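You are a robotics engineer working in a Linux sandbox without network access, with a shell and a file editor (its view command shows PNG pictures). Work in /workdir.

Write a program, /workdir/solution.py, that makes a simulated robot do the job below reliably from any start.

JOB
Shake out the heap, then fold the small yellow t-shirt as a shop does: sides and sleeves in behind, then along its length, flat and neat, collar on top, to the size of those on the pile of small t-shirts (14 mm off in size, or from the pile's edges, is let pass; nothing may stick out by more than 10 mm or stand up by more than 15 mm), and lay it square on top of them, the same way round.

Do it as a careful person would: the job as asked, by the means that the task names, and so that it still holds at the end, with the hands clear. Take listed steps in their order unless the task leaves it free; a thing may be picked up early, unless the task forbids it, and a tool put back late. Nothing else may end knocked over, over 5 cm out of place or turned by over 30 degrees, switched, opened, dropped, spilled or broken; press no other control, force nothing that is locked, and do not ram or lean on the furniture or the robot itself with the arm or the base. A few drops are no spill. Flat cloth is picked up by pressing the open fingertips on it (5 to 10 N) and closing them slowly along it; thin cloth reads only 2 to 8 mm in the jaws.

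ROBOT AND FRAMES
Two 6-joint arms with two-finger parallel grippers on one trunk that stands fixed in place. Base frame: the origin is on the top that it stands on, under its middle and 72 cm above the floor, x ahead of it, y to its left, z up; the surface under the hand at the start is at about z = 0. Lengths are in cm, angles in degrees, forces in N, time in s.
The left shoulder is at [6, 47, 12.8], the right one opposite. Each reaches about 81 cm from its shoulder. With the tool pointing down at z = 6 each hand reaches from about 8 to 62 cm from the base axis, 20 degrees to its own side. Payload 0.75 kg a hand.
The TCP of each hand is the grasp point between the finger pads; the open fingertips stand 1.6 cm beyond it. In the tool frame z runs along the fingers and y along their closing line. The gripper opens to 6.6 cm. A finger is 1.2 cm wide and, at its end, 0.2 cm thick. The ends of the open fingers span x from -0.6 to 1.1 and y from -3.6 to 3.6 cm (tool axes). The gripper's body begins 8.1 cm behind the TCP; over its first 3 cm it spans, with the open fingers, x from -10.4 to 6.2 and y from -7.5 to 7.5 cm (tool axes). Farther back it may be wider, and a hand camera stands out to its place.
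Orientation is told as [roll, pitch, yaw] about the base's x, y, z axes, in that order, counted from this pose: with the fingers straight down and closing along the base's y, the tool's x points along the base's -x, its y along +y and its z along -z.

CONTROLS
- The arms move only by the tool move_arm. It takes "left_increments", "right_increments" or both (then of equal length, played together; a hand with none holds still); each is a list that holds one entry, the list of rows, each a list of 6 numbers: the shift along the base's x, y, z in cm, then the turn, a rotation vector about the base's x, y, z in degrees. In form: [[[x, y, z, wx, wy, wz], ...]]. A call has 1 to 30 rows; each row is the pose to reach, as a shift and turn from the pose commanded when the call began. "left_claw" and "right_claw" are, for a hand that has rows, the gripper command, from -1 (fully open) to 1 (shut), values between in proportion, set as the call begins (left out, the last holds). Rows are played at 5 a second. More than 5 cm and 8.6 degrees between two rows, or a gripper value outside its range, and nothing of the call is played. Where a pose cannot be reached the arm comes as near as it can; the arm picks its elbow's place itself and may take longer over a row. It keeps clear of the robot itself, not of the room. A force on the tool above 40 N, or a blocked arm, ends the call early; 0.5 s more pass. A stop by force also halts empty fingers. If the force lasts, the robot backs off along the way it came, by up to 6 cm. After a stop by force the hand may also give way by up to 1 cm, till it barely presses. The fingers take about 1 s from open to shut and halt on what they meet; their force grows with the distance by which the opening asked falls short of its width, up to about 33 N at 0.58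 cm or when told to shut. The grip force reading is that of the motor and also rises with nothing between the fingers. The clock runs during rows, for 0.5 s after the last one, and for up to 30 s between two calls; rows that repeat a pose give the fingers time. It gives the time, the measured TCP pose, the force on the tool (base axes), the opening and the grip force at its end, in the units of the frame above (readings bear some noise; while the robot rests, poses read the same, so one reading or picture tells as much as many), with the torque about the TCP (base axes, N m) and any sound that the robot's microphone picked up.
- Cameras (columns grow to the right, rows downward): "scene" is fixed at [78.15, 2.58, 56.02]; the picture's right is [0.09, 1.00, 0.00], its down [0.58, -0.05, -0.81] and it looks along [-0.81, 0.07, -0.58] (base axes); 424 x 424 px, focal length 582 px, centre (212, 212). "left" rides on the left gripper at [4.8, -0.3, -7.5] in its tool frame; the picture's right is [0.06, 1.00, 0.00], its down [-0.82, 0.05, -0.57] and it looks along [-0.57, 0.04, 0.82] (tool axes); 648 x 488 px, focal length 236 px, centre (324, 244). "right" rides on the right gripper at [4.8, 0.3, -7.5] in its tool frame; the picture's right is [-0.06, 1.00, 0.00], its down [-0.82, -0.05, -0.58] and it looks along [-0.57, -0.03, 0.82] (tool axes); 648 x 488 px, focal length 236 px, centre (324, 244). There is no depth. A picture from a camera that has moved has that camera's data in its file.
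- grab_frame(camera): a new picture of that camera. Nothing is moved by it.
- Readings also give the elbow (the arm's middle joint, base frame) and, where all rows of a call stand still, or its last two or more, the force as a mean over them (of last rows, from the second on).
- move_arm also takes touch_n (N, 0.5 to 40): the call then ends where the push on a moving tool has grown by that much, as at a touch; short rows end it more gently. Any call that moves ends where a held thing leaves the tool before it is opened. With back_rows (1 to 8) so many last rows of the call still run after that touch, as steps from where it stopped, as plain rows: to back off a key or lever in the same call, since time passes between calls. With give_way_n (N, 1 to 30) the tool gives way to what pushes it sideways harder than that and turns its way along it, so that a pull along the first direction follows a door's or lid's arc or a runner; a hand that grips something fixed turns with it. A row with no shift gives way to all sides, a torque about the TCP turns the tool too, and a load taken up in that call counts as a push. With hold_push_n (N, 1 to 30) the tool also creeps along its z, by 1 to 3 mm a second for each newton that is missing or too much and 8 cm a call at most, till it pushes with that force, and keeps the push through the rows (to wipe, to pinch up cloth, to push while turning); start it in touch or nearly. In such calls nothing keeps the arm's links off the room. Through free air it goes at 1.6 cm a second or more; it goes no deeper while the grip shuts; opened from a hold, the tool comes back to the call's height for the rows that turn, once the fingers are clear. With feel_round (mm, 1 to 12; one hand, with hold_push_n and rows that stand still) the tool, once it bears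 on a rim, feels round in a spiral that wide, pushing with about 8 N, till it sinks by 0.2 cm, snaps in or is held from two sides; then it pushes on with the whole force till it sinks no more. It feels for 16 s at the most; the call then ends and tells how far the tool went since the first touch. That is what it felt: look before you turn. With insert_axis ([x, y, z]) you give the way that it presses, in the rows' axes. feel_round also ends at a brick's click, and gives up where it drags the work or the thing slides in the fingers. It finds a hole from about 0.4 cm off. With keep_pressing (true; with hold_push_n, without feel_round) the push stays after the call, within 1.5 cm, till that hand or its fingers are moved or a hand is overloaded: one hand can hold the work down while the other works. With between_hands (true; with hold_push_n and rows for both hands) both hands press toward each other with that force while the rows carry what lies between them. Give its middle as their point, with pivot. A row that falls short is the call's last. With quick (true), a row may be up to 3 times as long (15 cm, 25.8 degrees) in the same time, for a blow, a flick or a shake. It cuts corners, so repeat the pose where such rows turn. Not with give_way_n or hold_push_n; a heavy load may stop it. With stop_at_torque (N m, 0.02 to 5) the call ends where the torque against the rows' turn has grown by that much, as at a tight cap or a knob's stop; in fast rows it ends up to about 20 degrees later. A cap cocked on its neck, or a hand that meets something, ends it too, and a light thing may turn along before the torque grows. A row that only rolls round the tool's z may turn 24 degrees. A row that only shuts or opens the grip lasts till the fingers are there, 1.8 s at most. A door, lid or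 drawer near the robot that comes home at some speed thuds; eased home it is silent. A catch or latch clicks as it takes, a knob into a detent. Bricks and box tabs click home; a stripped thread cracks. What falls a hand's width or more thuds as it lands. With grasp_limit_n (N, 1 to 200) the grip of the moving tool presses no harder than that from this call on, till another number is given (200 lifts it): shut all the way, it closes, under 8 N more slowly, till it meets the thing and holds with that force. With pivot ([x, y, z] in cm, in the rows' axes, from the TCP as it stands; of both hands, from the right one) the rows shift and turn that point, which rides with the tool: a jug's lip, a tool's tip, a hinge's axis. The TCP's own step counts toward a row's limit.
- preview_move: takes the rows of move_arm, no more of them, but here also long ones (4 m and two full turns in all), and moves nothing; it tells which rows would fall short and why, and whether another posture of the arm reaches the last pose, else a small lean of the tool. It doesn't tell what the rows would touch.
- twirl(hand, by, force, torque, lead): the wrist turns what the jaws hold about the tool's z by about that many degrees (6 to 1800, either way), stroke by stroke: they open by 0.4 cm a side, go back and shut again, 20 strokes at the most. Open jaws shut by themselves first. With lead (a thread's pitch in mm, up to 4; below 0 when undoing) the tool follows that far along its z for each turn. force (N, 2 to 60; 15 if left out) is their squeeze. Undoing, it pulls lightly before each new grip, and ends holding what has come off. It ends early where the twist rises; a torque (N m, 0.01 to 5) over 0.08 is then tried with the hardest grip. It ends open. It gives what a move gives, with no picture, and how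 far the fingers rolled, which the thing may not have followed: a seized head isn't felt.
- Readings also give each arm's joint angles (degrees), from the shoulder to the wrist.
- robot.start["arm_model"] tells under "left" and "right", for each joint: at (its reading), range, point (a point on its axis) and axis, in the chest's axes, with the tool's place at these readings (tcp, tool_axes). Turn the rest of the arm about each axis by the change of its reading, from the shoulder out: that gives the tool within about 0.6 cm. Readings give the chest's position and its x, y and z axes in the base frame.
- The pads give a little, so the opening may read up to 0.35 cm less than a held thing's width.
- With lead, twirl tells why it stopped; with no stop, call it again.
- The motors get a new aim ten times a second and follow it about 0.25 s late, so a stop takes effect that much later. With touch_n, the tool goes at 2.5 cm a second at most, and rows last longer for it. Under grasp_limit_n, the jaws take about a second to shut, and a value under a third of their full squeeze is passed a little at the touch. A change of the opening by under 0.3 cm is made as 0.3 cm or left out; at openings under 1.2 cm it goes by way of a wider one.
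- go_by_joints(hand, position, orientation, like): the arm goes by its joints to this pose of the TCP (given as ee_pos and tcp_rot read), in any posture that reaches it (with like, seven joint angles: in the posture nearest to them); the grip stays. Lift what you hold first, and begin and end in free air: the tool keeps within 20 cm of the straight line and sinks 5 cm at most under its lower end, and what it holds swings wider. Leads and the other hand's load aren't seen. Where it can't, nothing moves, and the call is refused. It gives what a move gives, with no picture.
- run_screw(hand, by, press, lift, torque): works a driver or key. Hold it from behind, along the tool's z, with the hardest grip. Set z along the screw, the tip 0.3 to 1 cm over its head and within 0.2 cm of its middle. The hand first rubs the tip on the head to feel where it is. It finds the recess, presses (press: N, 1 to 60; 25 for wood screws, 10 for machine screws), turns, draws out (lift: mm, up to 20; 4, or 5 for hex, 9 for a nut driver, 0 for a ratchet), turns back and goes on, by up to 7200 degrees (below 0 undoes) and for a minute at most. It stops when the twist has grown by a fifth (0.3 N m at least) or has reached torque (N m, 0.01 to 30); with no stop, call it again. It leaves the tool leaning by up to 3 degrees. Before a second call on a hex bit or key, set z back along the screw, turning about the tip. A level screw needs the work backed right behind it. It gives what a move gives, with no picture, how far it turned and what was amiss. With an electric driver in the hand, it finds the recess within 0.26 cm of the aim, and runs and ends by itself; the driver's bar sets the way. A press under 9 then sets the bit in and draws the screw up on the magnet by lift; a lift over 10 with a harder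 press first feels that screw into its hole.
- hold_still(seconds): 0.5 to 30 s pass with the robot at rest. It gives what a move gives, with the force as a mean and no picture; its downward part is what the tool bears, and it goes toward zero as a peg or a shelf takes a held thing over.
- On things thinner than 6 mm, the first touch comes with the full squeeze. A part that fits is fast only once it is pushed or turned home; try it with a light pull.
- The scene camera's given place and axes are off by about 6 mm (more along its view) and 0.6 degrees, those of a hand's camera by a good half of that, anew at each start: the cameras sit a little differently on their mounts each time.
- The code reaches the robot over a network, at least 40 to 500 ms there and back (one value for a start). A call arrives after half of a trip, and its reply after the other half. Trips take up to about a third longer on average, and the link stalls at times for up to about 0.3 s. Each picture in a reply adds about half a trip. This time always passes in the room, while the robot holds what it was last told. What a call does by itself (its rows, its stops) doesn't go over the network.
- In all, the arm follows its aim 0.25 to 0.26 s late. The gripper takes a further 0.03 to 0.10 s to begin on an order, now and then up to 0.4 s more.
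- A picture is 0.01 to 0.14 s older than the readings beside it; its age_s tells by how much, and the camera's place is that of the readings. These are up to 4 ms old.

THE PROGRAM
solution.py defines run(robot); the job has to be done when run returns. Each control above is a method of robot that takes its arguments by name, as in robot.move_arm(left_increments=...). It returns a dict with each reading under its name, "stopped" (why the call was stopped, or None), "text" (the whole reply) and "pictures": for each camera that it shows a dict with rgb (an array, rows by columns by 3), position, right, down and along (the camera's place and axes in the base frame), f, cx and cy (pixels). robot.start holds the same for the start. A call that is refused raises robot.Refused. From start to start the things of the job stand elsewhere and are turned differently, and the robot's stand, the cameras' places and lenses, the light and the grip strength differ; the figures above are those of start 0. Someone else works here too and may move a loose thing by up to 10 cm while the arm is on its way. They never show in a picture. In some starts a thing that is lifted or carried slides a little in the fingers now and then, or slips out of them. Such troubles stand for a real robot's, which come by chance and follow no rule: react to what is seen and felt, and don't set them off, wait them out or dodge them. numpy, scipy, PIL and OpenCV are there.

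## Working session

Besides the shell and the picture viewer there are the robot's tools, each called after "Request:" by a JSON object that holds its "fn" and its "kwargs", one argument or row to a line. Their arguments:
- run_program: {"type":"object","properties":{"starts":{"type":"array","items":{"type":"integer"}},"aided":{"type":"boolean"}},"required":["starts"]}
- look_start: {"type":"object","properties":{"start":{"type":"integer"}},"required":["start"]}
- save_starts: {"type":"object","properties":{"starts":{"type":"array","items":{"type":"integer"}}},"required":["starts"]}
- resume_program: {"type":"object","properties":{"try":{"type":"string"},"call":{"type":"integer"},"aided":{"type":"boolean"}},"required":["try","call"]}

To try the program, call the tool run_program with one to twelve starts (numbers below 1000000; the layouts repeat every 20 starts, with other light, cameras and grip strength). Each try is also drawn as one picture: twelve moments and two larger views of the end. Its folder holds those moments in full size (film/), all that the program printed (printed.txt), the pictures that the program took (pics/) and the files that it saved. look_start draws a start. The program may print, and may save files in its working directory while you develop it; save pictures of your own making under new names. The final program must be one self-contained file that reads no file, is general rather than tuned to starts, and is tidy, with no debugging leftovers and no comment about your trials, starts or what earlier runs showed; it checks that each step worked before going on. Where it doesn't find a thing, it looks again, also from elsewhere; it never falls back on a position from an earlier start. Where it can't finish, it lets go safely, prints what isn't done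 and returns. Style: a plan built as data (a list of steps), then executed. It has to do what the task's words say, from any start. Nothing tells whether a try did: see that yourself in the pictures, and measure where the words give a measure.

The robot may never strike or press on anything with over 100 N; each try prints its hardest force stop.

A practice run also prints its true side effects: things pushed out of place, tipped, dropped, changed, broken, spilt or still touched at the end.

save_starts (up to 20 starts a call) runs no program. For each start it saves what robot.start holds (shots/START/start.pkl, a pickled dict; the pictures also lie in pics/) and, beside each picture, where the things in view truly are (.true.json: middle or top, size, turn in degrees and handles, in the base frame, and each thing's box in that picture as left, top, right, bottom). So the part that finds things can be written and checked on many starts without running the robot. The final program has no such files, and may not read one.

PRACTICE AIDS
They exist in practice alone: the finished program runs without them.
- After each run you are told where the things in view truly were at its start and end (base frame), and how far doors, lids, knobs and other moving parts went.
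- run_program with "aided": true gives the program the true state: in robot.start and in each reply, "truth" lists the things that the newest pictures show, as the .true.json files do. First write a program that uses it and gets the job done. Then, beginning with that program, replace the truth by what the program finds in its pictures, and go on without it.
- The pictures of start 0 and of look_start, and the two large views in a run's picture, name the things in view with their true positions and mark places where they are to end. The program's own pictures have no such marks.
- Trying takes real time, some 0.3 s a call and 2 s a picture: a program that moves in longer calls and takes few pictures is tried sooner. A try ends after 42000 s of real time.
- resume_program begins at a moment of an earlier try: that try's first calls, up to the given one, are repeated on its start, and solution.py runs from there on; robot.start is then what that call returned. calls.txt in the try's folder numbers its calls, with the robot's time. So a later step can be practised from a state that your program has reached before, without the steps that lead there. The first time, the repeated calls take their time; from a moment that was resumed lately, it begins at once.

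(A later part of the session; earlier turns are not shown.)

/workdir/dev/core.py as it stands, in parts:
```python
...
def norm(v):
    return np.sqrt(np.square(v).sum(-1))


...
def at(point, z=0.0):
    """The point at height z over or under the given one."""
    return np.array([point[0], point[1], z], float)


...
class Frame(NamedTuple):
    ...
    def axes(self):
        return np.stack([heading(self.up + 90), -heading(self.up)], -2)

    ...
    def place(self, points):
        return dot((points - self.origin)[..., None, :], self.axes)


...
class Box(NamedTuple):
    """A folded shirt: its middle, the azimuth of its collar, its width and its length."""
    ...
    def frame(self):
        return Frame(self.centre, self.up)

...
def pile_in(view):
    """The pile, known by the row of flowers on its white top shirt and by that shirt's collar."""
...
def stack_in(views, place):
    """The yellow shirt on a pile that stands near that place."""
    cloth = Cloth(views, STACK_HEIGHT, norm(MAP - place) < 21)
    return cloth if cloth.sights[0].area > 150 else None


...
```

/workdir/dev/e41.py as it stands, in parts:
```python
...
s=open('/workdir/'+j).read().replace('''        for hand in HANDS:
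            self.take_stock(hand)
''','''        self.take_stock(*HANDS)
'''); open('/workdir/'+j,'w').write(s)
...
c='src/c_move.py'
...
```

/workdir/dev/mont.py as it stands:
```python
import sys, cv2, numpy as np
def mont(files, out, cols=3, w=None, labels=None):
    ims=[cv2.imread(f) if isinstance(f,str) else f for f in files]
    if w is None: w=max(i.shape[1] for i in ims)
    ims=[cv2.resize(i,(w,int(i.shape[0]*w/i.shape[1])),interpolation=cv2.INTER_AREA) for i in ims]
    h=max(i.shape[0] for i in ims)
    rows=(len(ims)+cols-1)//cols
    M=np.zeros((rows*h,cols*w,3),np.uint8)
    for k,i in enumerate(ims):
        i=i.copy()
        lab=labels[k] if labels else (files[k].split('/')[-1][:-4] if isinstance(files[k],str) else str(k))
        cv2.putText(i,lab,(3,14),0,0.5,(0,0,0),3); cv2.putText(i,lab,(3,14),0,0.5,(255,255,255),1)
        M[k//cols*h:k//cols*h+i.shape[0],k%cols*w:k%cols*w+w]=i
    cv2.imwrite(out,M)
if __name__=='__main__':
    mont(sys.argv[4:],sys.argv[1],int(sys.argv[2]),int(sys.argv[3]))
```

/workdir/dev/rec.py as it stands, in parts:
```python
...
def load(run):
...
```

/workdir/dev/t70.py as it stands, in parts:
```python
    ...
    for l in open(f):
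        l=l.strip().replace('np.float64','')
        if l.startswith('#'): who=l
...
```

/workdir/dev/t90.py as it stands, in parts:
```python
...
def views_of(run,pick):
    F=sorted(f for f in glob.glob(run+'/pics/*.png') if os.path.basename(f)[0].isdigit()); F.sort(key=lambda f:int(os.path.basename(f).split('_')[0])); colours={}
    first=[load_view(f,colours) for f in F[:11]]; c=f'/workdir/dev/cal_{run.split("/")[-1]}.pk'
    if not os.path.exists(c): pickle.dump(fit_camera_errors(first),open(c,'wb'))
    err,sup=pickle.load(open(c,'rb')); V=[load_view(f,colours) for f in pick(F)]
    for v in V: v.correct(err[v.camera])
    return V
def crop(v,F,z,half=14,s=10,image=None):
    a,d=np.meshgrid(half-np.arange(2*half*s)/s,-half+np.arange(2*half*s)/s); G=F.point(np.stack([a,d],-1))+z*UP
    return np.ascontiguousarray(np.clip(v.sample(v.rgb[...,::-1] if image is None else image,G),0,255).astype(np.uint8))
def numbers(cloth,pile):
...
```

View /workdir/view/b.png

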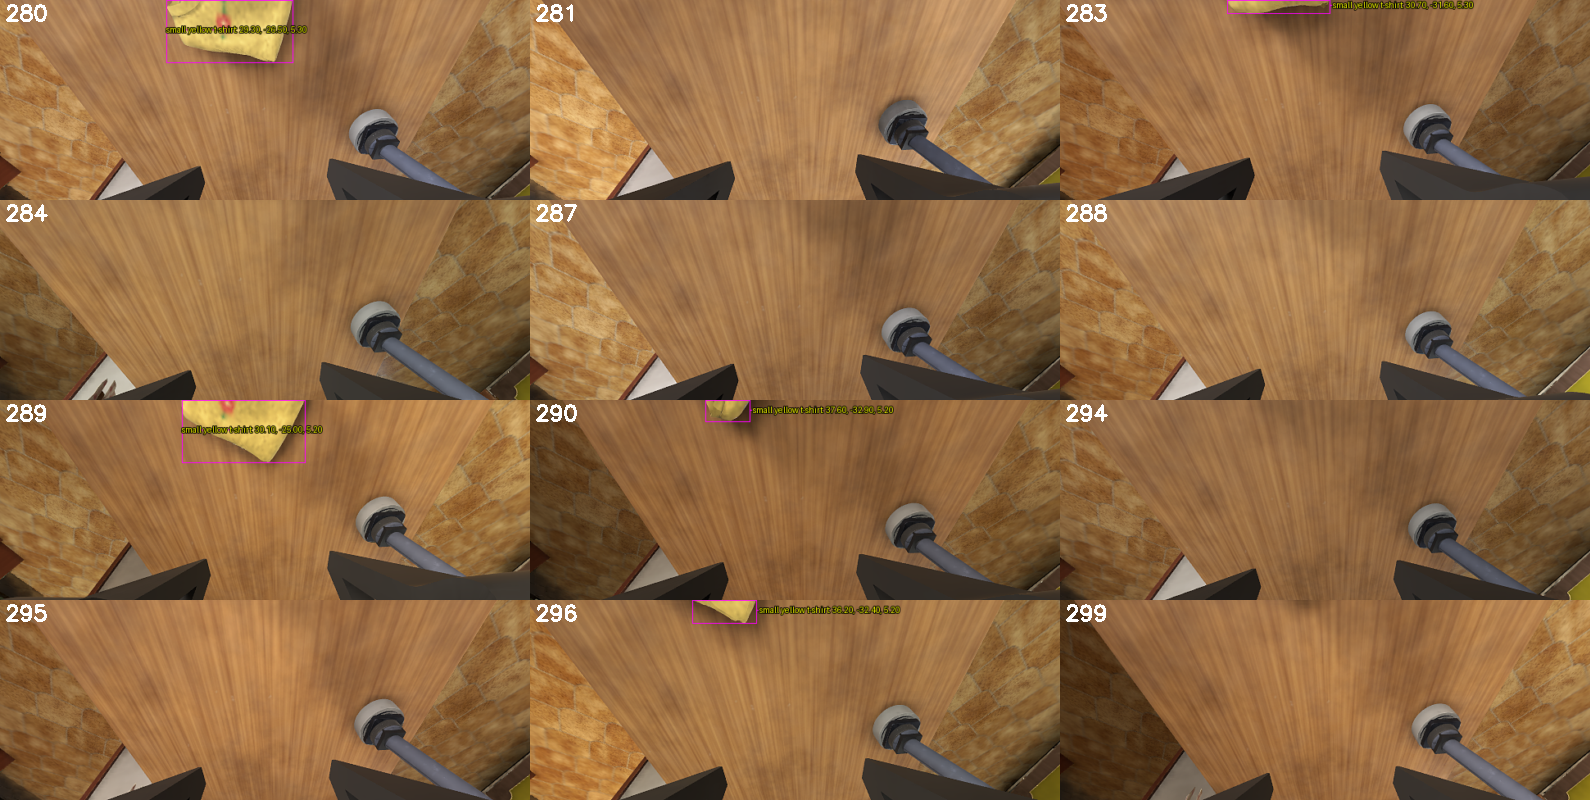

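View /workdir/view/a.jpg

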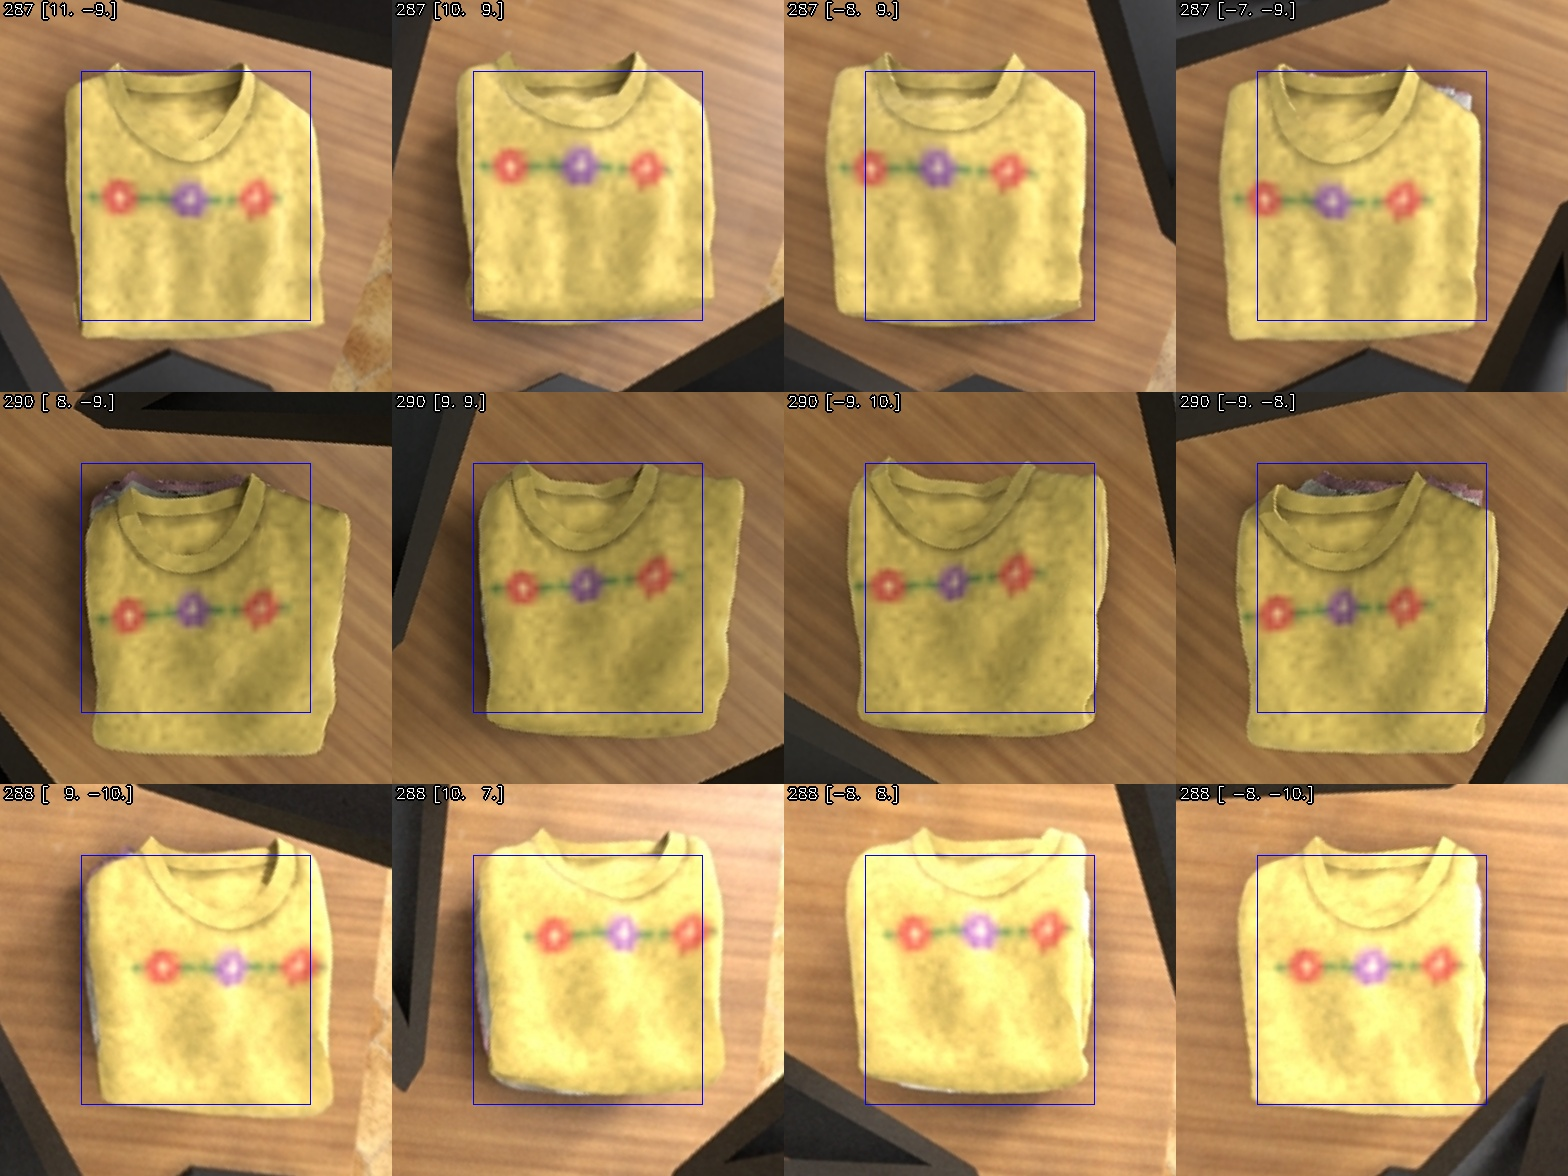

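```bash
cd /workdir && cat > dev/t92.py <<'EOF'
"""all measuring sets (five right pictures) of final-build runs"""
from t90 import *
def sets_of(run):
    F=sorted((f for f in glob.glob(run+'/pics/*.png') if os.path.basename(f)[0].isdigit()),key=lambda f:int(os.path.basename(f).split('_')[0]))
    sl=[]
    for f in F:
        p=json.load(open(f[:-4]+'.json')); sl.append((f.endswith('right.png'),np.array(p['position'])))
    out=[]
    for i in range(len(F)-4):
        if all(s[0] for s in sl[i:i+5]):
            P=np.array([s[1] for s in sl[i:i+5]]); c=P[1:].mean(0); r=norm(P[1:,:2]-c[:2])
            if (abs(r-12.7)<2.5).all() and norm(P[0,:2]-c[:2])<7 and P[0,2]>c[2]+1: out.append((i,P))
    return F,out
if __name__=='__main__':
    R={}
    for run in sorted(glob.glob('/workdir/runs/'+sys.argv[1]+'_*')):
        F,S=sets_of(run); print(run[-3:],[(os.path.basename(F[i])[:-10],np.round(P[1:,:2].mean(0)).tolist()) for i,P in S])
EOF
cd dev && OMP_NUM_THREADS=1 python3 t92.py 028; ls; ls ../src; cat ../build.sh
```

```text
280 [('148', [32.0, -17.0]), ('170', [32.0, -17.0]), ('340', [33.0, -18.0]), ('363', [31.0, -27.0])]
281 [('134', [30.0, -18.0]), ('168', [30.0, -41.0])]
283 [('148', [27.0, -18.0]), ('170', [27.0, -18.0]), ('384', [29.0, -18.0]), ('405', [30.0, -18.0]), ('598', [32.0, -17.0]), ('618', [32.0, -17.0]), ('838', [34.0, -17.0]), ('858', [34.0, -17.0]), ('1173', [35.0, -15.0]), ('1192', [35.0, -15.0]), ('1228', [32.0, -31.0])]
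284 [('155', [31.0, -18.0]), ('189', [30.0, -47.0])]
287 [('157', [30.0, -17.0]), ('179', [30.0, -17.0]), ('347', [31.0, -17.0]), ('378', [28.0, -37.0])]
288 [('132', [31.0, -17.0]), ('160', [33.0, -40.0])]
289 [('132', [34.0, -13.0]), ('164', [31.0, -24.0])]
290 [('134', [29.0, -18.0]), ('157', [30.0, -18.0]), ('440', [32.0, -17.0]), ('461', [32.0, -17.0]), ('724', [34.0, -17.0]), ('744', [33.0, -16.0]), ('953', [35.0, -15.0]), ('972', [35.0, -16.0]), ('1179', [37.0, -15.0]), ('1208', [38.0, -32.0])]
294 [('158', [32.0, -16.0]), ('181', [32.0, -16.0]), ('344', [33.0, -17.0]), ('365', [33.0, -17.0]), ('564', [33.0, -16.0]), ('585', [39.0, -40.0])]
295 [('307', [31.0, -16.0]), ('328', [31.0, -15.0]), ('491', [33.0, -15.0]), ('511', [33.0, -15.0]), ('718', [35.0, -15.0]), ('738', [35.0, -15.0]), ('866', [35.0, -15.0]), ('895', [31.0, -40.0])]
296 [('228', [37.0, -32.0])]
299 [('141', [30.0, -17.0]), ('164', [30.0, -17.0]), ('381', [33.0, -17.0]), ('414', [29.0, -35.0])]
__pycache__
cal.py
cal_004_start0.pkl
cal_004_start2.pkl
cal_028_start280.pk
cal_028_start281.pk
cal_028_start283.pk
cal_028_start284.pk
cal_028_start287.pk
cal_028_start288.pk
cal_028_start289.pk
cal_028_start290.pk
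cal_028_start294.pk
cal_028_start295.pk
cal_028_start296.pk
cal_028_start299.pk
core.py
dry.sh
e1.py
e20.py
e21.py
e22.py
e40.py
e41.py
e42.py
e43.py
e44.py
e45.py
e46.py
e47.py
e50.py
e51.py
e52.py
e53.py
e54.py
ed.py
ex.py
exp.sh
fake.py
fin.py
final028.py
hang.py
k1.py
lib.py
lite.py
mk.py
mont.py
pin.py
pushes.pk
q.py
raw.py
rec.py
rt.py
s007.py
s010.py
s011.py
seq.py
set
show.py
src012
src013
src014
src015
src020
src021
src025
src026
src027
src028
t1.py
t10.py
t11.py
t12.py
t13.py
t14.py
t15.py
t2.py
t20.py
t21.py
t22.py
t23.py
t24.py
t25.py
t26.py
t27.py
t28.py
t29.py
t3.py
t30.py
t31.py
t32.py
t33.py
t34.py
t35.py
t36.py
t37.py
t38.py
t39.py
t4.py
t40.py
t41.py
t42.py
t43.py
t44.py
t45.py
t46.py
t47.py
t48.py
t49.py
t5.py
t50.py
t51.py
t52.py
t53.py
t54.py
t55.py
t56.py
t57.py
t58.py
t59.py
t6.py
t60.py
t61.py
t62.py
t63.py
t64.py
t65.py
t66.py
t67.py
t68.py
t69.py
t7.py
t70.py
t71.py
t72.py
t73.py
t74.py
t75.py
t76.py
t77.py
t78.py
t79.py
t8.py
t80.py
t81.py
t82.py
t8b.py
t9.py
t90.py
t91.py
t92.py
tr.py
vis.py
wrap.py
x0.py
x1.py
x2.py
x3.py
a_base.py
b_see.py
c_move.py
d_cloth.py
e_find.py
f_hands.py
g_push.py
h_routes.py
i_job.py
#!/bin/sh
# build.sh [final]
cd /workdir; cat src/[a-z]_*.py > dev/core.py
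if [ "$1" = final ]; then grep -v '# DEV$' dev/core.py > solution.py
else (cat dev/core.py; sed '/^def load/,$d' dev/rec.py; cat dev/wrap.py) > solution.py; fi
```

```bash
cd /workdir && cat > dev/t93.py <<'EOF'
"""top views of every measuring set before the last"""
from t92 import *
ims=[];labs=[]
for run in sorted(glob.glob('/workdir/runs/'+sys.argv[1]+'_*')):
    if run[-3:] not in sys.argv[2:]: continue
    F,S=sets_of(run)
    for i,PP in S[:-1]:
        V=views_of(run,lambda F:F[i:i+5]); 
        # the program aimed these views at its pile
        told=np.array([v.place for v in V[1:]]); c=told.mean(0); up=np.degrees(np.angle(np.sum((told[:,0]-c[0]+1j*(told[:,1]-c[1]))*np.exp(-1j*np.radians([45,135,225,315])))))
        P=Box(at(c),up,16.3,17.8); C=stack_in(V,P.centre); N=numbers(C,P); print(run[-3:],os.path.basename(F[i])[:-10],N,flush=True)
        s=12; im=crop(V[0],P.frame,5.7,12.5,s); c=lambda a,d:(int((12.5-a)*s),int((12.5+d)*s))
        cv2.rectangle(im,c(8.15,-8.9),c(-8.15,8.9),(255,0,0),1)
        ims.append(im); labs.append(f"{run[-3:]} {os.path.basename(F[i])[:-10]} {N['size'][0]},{N['size'][1]} o{N['out']} u{N['up']}")
mont(ims,'/workdir/view/a.jpg',6,300,labs)
EOF
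cd dev && OMP_NUM_THREADS=1 python3 t93.py 028 280 283 287 290 294 295 299 | sed 's/np.float64//g'
```

```text
280 148 {'size': [1.3, 0.6, -0.2, -0.5], 'edges': [-0.1, 1.1, 1.4, -0.6, -1.1, 0.8, 0.9, -1.3], 'out': (0.9), 'up': (1.1), 'skew': (4.4)}
280 170 {'size': [1.1, 0.9, -0.0, -0.4], 'edges': [-0.2, 1.3, 1.3, -0.4, -1.1, 0.8, 1.1, -1.2], 'out': (0.7), 'up': (0.9), 'skew': (4.4)}
280 340 {'size': [-0.1, 0.4, -1.2, -0.3], 'edges': [-0.0, 0.8, -0.1, -0.4, -0.9, 0.5, -0.4, -0.7], 'out': (0.6), 'up': (1.3), 'skew': (3.6)}
283 148 {'size': [0.7, 1.8, -1.1, 0.6], 'edges': [1.0, 0.7, -0.3, 1.0, -0.6, 0.4, -0.5, 0.2], 'out': (0.7), 'up': (1.1), 'skew': (8.2)}
283 170 {'size': [0.6, 1.8, -1.1, 0.7], 'edges': [0.9, 0.8, -0.3, 1.0, -0.6, 0.5, -0.6, 0.3], 'out': (0.7), 'up': (1.0), 'skew': (7.2)}
283 384 {'size': [1.9, 1.1, 0.3, 0.4], 'edges': [0.7, 0.7, 1.1, 0.4, -0.5, 0.5, 0.8, -0.1], 'out': (0.5), 'up': (1.0), 'skew': (6.4)}
283 405 {'size': [1.9, 1.2, 0.3, 0.6], 'edges': [1.1, 0.8, 0.8, 0.4, -0.1, 0.6, 0.4, -0.0], 'out': (0.5), 'up': (0.9), 'skew': (6.0)}
283 598 {'size': [1.0, 0.2, -1.0, -0.4], 'edges': [-0.1, 0.6, 1.0, -0.4, -1.5, 0.3, 0.6, -0.7], 'out': (1.3), 'up': (1.1), 'skew': (1.5)}
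283 618 {'size': [0.9, -0.0, -1.0, -0.5], 'edges': [0.0, 0.7, 0.9, -0.7, -1.5, 0.4, 0.5, -0.8], 'out': (1.4), 'up': (1.0), 'skew': (1.3)}
283 838 {'size': [1.8, 0.4, 0.1, -0.3], 'edges': [1.0, 0.5, 0.8, -0.1, -0.2, 0.1, 0.3, -0.4], 'out': (0.9), 'up': (1.4), 'skew': (4.6)}
283 858 {'size': [1.9, 0.6, 0.2, -0.1], 'edges': [1.1, 0.7, 0.8, -0.1, -0.3, 0.3, 0.5, -0.5], 'out': (1.0), 'up': (1.2), 'skew': (4.3)}
283 1173 {'size': [1.0, 0.3, -0.9, -0.5], 'edges': [0.7, 0.6, 0.3, -0.3, -0.7, 0.3, -0.2, -0.8], 'out': (0.9), 'up': (1.1), 'skew': (4.7)}
283 1192 {'size': [1.0, 0.6, -0.9, -0.3], 'edges': [0.5, 0.6, 0.5, -0.0, -0.8, 0.3, -0.1, -0.6], 'out': (0.8), 'up': (1.0), 'skew': (5.2)}
287 157 {'size': [1.8, 1.5, 0.0, 0.7], 'edges': [0.6, 0.7, 1.2, 0.8, -0.5, 0.4, 0.5, 0.3], 'out': (1.0), 'up': (0.5), 'skew': (6.8)}
287 179 {'size': [1.8, 1.7, 0.1, 0.9], 'edges': [0.7, 0.9, 1.1, 0.8, -0.4, 0.6, 0.5, 0.4], 'out': (0.7), 'up': (0.5), 'skew': (6.4)}
287 347 {'size': [1.1, 0.6, 0.5, 0.3], 'edges': [0.5, 0.5, 0.7, 0.1, 0.1, 0.2, 0.4, 0.1], 'out': (0.4), 'up': (0.9), 'skew': (1.1)}
290 134 {'size': [1.8, 0.4, -0.1, -0.3], 'edges': [0.6, 0.4, 1.2, 0.0, -0.4, -0.0, 0.2, -0.3], 'out': (1.4), 'up': (1.4), 'skew': (4.3)}
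290 157 {'size': [2.0, 1.0, -0.1, 0.2], 'edges': [0.7, 1.3, 1.2, -0.3, -0.3, 0.8, 0.3, -0.6], 'out': (1.2), 'up': (1.2), 'skew': (5.0)}
290 440 {'size': [0.4, 0.7, -1.2, -0.1], 'edges': [0.4, 0.9, -0.0, -0.2, -0.9, 0.6, -0.3, -0.7], 'out': (1.0), 'up': (1.4), 'skew': (3.6)}
290 461 {'size': [0.7, 0.7, -1.1, 0.0], 'edges': [0.1, 0.5, 0.5, 0.2, -1.3, 0.2, 0.2, -0.1], 'out': (1.1), 'up': (1.2), 'skew': (4.0)}
290 724 {'size': [0.1, 0.2, -1.1, -0.0], 'edges': [-0.7, 0.1, 0.8, 0.1, -1.2, -0.1, 0.1, 0.1], 'out': (0.8), 'up': (1.7), 'skew': (1.9)}
290 744 {'size': [0.1, 0.3, -1.1, 0.0], 'edges': [-1.2, 0.2, 1.3, 0.1, -1.9, -0.0, 0.8, 0.1], 'out': (0.6), 'up': (1.5), 'skew': (2.1)}
290 953 {'size': [0.8, 0.8, -1.5, -0.6], 'edges': [0.5, 0.1, 0.3, 0.7, -1.2, -0.4, -0.3, -0.2], 'out': (0.9), 'up': (1.7), 'skew': (8.3)}
290 972 {'size': [0.8, 0.7, -1.4, -0.4], 'edges': [0.4, 0.0, 0.3, 0.6, -1.1, -0.5, -0.3, 0.0], 'out': (0.9), 'up': (1.6), 'skew': (7.3)}
290 1179 {'size': [0.7, 1.0, -0.0, 0.0], 'edges': [-0.4, 1.0, 1.1, 0.0, -1.0, 0.8, 0.9, -0.8], 'out': (0.5), 'up': (0.9), 'skew': (2.1)}
294 158 {'size': [2.5, 0.9, -0.2, 0.0], 'edges': [1.5, 0.8, 1.0, 0.1, 0.1, 0.5, -0.3, -0.5], 'out': (1.3), 'up': (1.2), 'skew': (3.1)}
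294 181 {'size': [2.3, 1.0, -0.2, 0.1], 'edges': [1.5, 0.9, 0.9, 0.1, 0.1, 0.7, -0.3, -0.6], 'out': (1.3), 'up': (1.1), 'skew': (2.7)}
294 344 {'size': [1.3, 0.9, -0.5, 0.4], 'edges': [0.6, 0.9, 0.7, 0.1, -0.9, 0.6, 0.4, -0.2], 'out': (1.1), 'up': (1.9), 'skew': (3.1)}
294 365 {'size': [1.2, 0.9, -0.4, 0.5], 'edges': [0.5, 0.7, 0.7, 0.1, -0.7, 0.5, 0.3, 0.0], 'out': (0.9), 'up': (1.7), 'skew': (2.9)}
294 564 {'size': [-0.1, 0.7, -1.2, 0.0], 'edges': [0.0, 0.4, -0.2, 0.3, -0.8, 0.1, -0.4, -0.1], 'out': (0.7), 'up': (1.4), 'skew': (2.5)}
295 307 {'size': [1.3, 0.2, -0.2, 0.0], 'edges': [-0.3, 0.6, 1.6, -0.5, -0.9, 0.3, 0.7, -0.3], 'out': (1.0), 'up': (1.1), 'skew': (1.2)}
295 328 {'size': [1.3, 0.5, -0.2, 0.1], 'edges': [-0.3, 1.1, 1.6, -0.6, -0.9, 0.7, 0.8, -0.5], 'out': (0.9), 'up': (1.0), 'skew': (1.4)}
295 491 {'size': [1.5, 0.7, -0.1, 0.3], 'edges': [0.6, 1.0, 0.9, -0.2, -0.6, 0.7, 0.5, -0.4], 'out': (0.9), 'up': (1.2), 'skew': (5.1)}
295 511 {'size': [1.5, 0.9, 0.0, 0.3], 'edges': [0.7, 0.8, 0.8, 0.1, -0.5, 0.5, 0.5, -0.2], 'out': (0.8), 'up': (1.1), 'skew': (5.8)}
295 718 {'size': [2.3, 0.7, 0.4, 0.0], 'edges': [1.3, 1.0, 0.9, -0.4, -0.0, 0.7, 0.4, -0.7], 'out': (1.2), 'up': (1.6), 'skew': (1.6)}
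295 738 {'size': [2.2, 0.7, 0.3, 0.2], 'edges': [1.2, 0.8, 1.0, -0.1, -0.2, 0.5, 0.5, -0.3], 'out': (1.3), 'up': (1.5), 'skew': (1.5)}
295 866 {'size': [0.1, 1.3, -0.6, 0.7], 'edges': [-0.4, 0.8, 0.5, 0.5, -0.7, 0.5, 0.1, 0.2], 'out': (0.4), 'up': (1.1), 'skew': (0.0)}
299 141 {'size': [0.1, 1.4, -0.8, 0.6], 'edges': [-0.1, 0.8, 0.2, 0.6, -0.7, 0.5, -0.1, 0.1], 'out': (0.5), 'up': (1.0), 'skew': (1.5)}
299 164 {'size': [0.1, 1.2, -0.7, 0.7], 'edges': [-0.3, 0.9, 0.4, 0.4, -0.8, 0.5, 0.0, 0.2], 'out': (0.5), 'up': (0.9), 'skew': (0.8)}
299 381 {'size': [-0.6, 0.3, -1.2, -0.0], 'edges': [-0.6, 0.9, -0.0, -0.6, -1.0, 0.7, -0.2, -0.7], 'out': (0.3), 'up': (1.0), 'skew': (0.4)}
```

View /workdir/view/a.jpg

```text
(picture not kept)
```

```bash
cd /workdir && cat > dev/t94.py <<'EOF'
"""believed offset of the shirt on the pile at the last laying, against the true one"""
from t92 import *
Y={280:(29.3,-26.5),281:(28.4,-40.8),283:(30.7,-31.6),287:(27.4,-38.3),289:(30.1,-25.0),290:(37.6,-32.9),295:(29.8,-40.8),296:(36.2,-32.4),299:(27.7,-35.0)}
for run in sorted(glob.glob('/workdir/runs/028_*')):
    n=int(run[-3:]); F,S=sets_of(run)
    if len(S)<2 or n not in TRUE: continue
    i=S[-2][0]; W=views_of(run,lambda F:F[i-20:i+5]); V=W[-5:]
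    seen=[(v,pile_in(v)) for v in W[:-5] if v.camera=='right' and v.place[2]>30 and v.axes[2,2]<-0.95]; v,P=[s for s in seen if s[1]][-1]
    C=stack_in(V,P.centre); N=numbers(C,P); e=N['edges']
    x,y,yaw=TRUE[n]; T=Box(at((x,y)),yaw+90,16.3,17.8); E=numbers(stack_in(views_of(run,lambda F:F[-5:]),T.centre),T); t=E['edges']
    print(n,v.name,'believed left/down %.2f %.2f skew %.1f'%((e[0]-e[2])/2,(e[1]-e[3])/2,N['skew']),'| end vs true pile %.2f %.2f skew %.1f'%((t[0]-t[2])/2,(t[1]-t[3])/2,E['skew']),'| true middle',np.round(T.frame.place(at(Y[n])),2) if n in Y else '', N['size'],E['size'])
EOF
cd dev && OMP_NUM_THREADS=1 python3 t94.py
```

```text
280 311_right.png believed left/down -0.10 -0.05 skew 0.9 | end vs true pile 0.30 -0.90 skew 2.2 | true middle [0.05 0.85] [-0.2, 0.5, -1.2, -0.2] [-0.4, 0.5, -1.3, -0.1]
281 101_right.png believed left/down -0.05 -0.25 skew -0.1 | end vs true pile 0.35 -0.50 skew 0.8 | true middle [-0.07  0.7 ] [0.7, 0.9, -0.2, 0.3] [0.8, 1.0, -0.2, 0.4]
283 1145_right.png believed left/down 0.05 -0.30 skew 1.1 | end vs true pile -0.15 -0.45 skew 0.6 | true middle [0.06 0.41] [0.7, 0.6, -0.9, -0.2] [0.7, 0.1, -0.9, -0.3]
287 317_right.png believed left/down -0.05 -0.40 skew -0.1 | end vs true pile 0.95 -0.05 skew 1.5 | true middle [0.84 0.55] [1.2, 0.6, 0.5, 0.3] [1.1, 0.7, 0.3, 0.4]
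288 099_right.png believed left/down -0.45 -0.20 skew 2.3 | end vs true pile -0.05 -1.05 skew 2.1 | true middle  [-0.1, 0.4, -1.2, -0.0] [-0.1, 0.5, -1.2, 0.0]
289 099_right.png believed left/down -0.60 -0.30 skew 1.3 | end vs true pile -0.90 -0.80 skew -2.5 | true middle [-0.28  0.06] [0.9, 0.3, -0.6, -0.0] [0.7, 1.1, -0.9, 0.3]
290 1151_right.png believed left/down -0.35 0.25 skew -0.2 | end vs true pile -0.40 1.15 skew -0.4 | true middle [-0.6  1. ] [0.7, 0.9, -0.0, 0.0] [0.6, 0.9, -0.1, -0.1]
295 839_right.png believed left/down -0.50 -0.25 skew -1.7 | end vs true pile -0.50 -0.10 skew -1.8 | true middle [0.26 0.71] [0.2, 1.1, -0.6, 0.7] [0.3, 1.6, -0.8, 0.9]
299 352_right.png believed left/down -0.15 0.15 skew 0.0 | end vs true pile -0.10 -0.05 skew 0.7 | true middle [-0.05  0.85] [-0.6, 0.3, -1.2, -0.0] [-0.6, 0.5, -1.3, 0.1]
```

```bash
cd /workdir && cat dev/rec.py | head -60; cat dev/wrap.py | head -60; ls runs | grep -E '^02[4-7]' | tr '\n' ' '; ls dev/set | tail -30 | tr '\n' ' '; cat dev/mk.py | head -40
```

```text
"""Development only: wraps the robot and records every call."""
import cv2, time, pickle, json, numpy as np, os, traceback
class Rec:
    def __init__(s,robot,limit=600):
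        s.limit=limit
        s._r=robot; s.start=robot.start; s.Refused=robot.Refused; s.t0=time.time(); s.n=0; s.f=open('trace.txt','w'); s.p=open('log.pk','wb'); s.last=robot.start
        s.things={}; s._truth(robot.start); s.dump(dict(what='start',reply=robot.start))
    def dump(s,e):
        if (e.get('reply') or {}).get('pictures'):
            e=dict(e,reply=dict(e['reply'],pictures={c:dict(p,rgb=cv2.imencode('.jpg',p['rgb'][...,::-1],[cv2.IMWRITE_JPEG_QUALITY,96,cv2.IMWRITE_JPEG_SAMPLING_FACTOR,cv2.IMWRITE_JPEG_SAMPLING_FACTOR_444])[1]) for c,p in e['reply']['pictures'].items() if e['what']!='move_arm'}))
        pickle.dump(e,s.p); s.p.flush()
    def _truth(s,r):
        for t in r.get('truth') or []: s.things[t['name']]=t
    @property
    def shirt(s): return s.things.get('small yellow t-shirt')
    def say(s,*a): print('  >>',*a,file=s.f,flush=True); s.dump(dict(what='say',text=' '.join(map(str,a)),n=s.n))
    def __getattr__(s,name):
        def call(**k):
            if time.time()-s.t0>60*(s.limit-12*('hold_push_n' in k)): raise TimeoutError
            r=getattr(s._r,name)(**k); s.n+=1; s._truth(r)
            if 'left_ee_pos' in r: s.last=r
            who='/'.join(f.name for f in traceback.extract_stack()[:-1] if f.name not in('<module>','run','play','move','main','call','<lambda>','_run_code','_run_module_as_main'))
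            s.dump(dict(what=name,n=s.n,who=who,args=k,reply=r,last={a:b for a,b in s.last.items() if a!='pictures'}))
            o={a:b for a,b in k.items() if 'incr' not in a}
            print(f"#{s.n} {who} {o} t={r.get('t')} real={time.time()-s.t0:.0f}",file=s.f)
            if 'left_ee_pos' in r:
                for h in ('left','right'):
                    if h+'_increments' in k: print('     ',h,len(k[h+'_increments'][0]),r[h+'_ee_pos'],r[h+'_tcp_rot'],'F',r[h+'_ft_force'],'gap',r[h+'_finger_gap'],r[h+'_grasp_force'],file=s.f)
                extra=r['text'].split('chest axes')[1].split('\n')[1:]
                if extra or r['stopped']: print('      !!',r['stopped'],extra,file=s.f)
                t=s.shirt
                if t: print('      shirt',t['own_corners'],t['neck'],t['lies_open'],t['top_z'],file=s.f)
            s.f.flush()
            return r
        return call
def start_number():
    import re
    m=re.search(r'start(\d+)',os.getcwd()); return int(m.group(1)) if m else 0
def load(run):
    out=[]
    with open(f'/workdir/runs/{run}/log.pk','rb') as f:
        while True:
            try: out.append(pickle.load(f))
            except EOFError: return out
            for p in ((out[-1].get('reply') or {}).get('pictures') or {}).values():
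                if p['rgb'].ndim<3: p['rgb']=np.ascontiguousarray(cv2.imdecode(p['rgb'],1)[...,::-1])


run_job=run
def run(robot):
    R=Rec(robot,limit=220)
    try: run_job(R)
    except TimeoutError: R.say('timeout')
    except Exception: R.say('crash',traceback.format_exc())
024_start203 025_start220 025_start221 025_start223 025_start224 025_start225 025_start228 025_start229 025_start230 025_start232 025_start234 025_start235 025_start237 026_start241 026_start242 026_start245 026_start246 026_start247 026_start251 026_start252 026_start253 026_start256 026_start257 026_start258 026_start259 027_start260 027_start261 027_start263 027_start264 027_start265 027_start267 027_start268 027_start269 027_start270 027_start272 027_start274 027_start275 021_start211.pk 021_start213.pk 021_start215.pk 021_start216.pk 021_start218.pk 021_start219.pk 025_start220.pk 025_start221.pk 025_start223.pk 025_start224.pk 025_start225.pk 025_start228.pk 025_start229.pk 025_start230.pk 025_start232.pk 025_start234.pk 025_start235.pk 025_start237.pk 027_start260.pk 027_start261.pk 027_start263.pk 027_start264.pk 027_start265.pk 027_start267.pk 027_start268.pk 027_start269.pk 027_start270.pk 027_start272.pk 027_start274.pk 027_start275.pk """collects surveys (with truth) of the given runs into small pickles: dev/set/RUN.pk = [(n, who, [look entries], err, what was done before)]"""
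from show import *
import pickle,glob,os
os.makedirs('/workdir/dev/set',exist_ok=True)
for pat in sys.argv[1:]:
  for run in sorted(glob.glob(f'/workdir/runs/{pat}*')):
    run=run.split('/')[-1]
    try: log=load(run); err=errors_of(log)
    except Exception as x: print(run,x); continue
    G=[]; T={}; said=''; pile0=None; moves=[]; held=False; prev=None
    for e in log:
        for t in (e.get('reply') or {}).get('truth') or []:
            if t['name'] in T and 'centre' in t and 'push' not in e.get('who','') and ('white' in t['name'] or 'yellow' in t['name'] and not held):
                d=norm(np.subtract(t['centre'],T[t['name']]['centre']))
                if d>1: moves.append((e['n'],e['who'][-25:],t['name'][:12],round(d,1)))
            T[t['name']]=t
        if 'hold_push_n' in e.get('args',{}): held=True
        if e['what']=='say' and e['text'].split()[0] in('did','setback','folded'): said=e['text']
        if e['what']=='grab_frame':
            e['things']=dict(T)
            if G and G[-1][1]==e['who'] and ('survey' not in e['who'] or G[-1][2][-1]['n']==e['n']-1): G[-1][2].append(e)
            else: G.append((e['n'],e['who'],[e],err,said))
    pickle.dump(G,open(f'/workdir/dev/set/{run}.pk','wb')); print(run,len(G),moves)
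```

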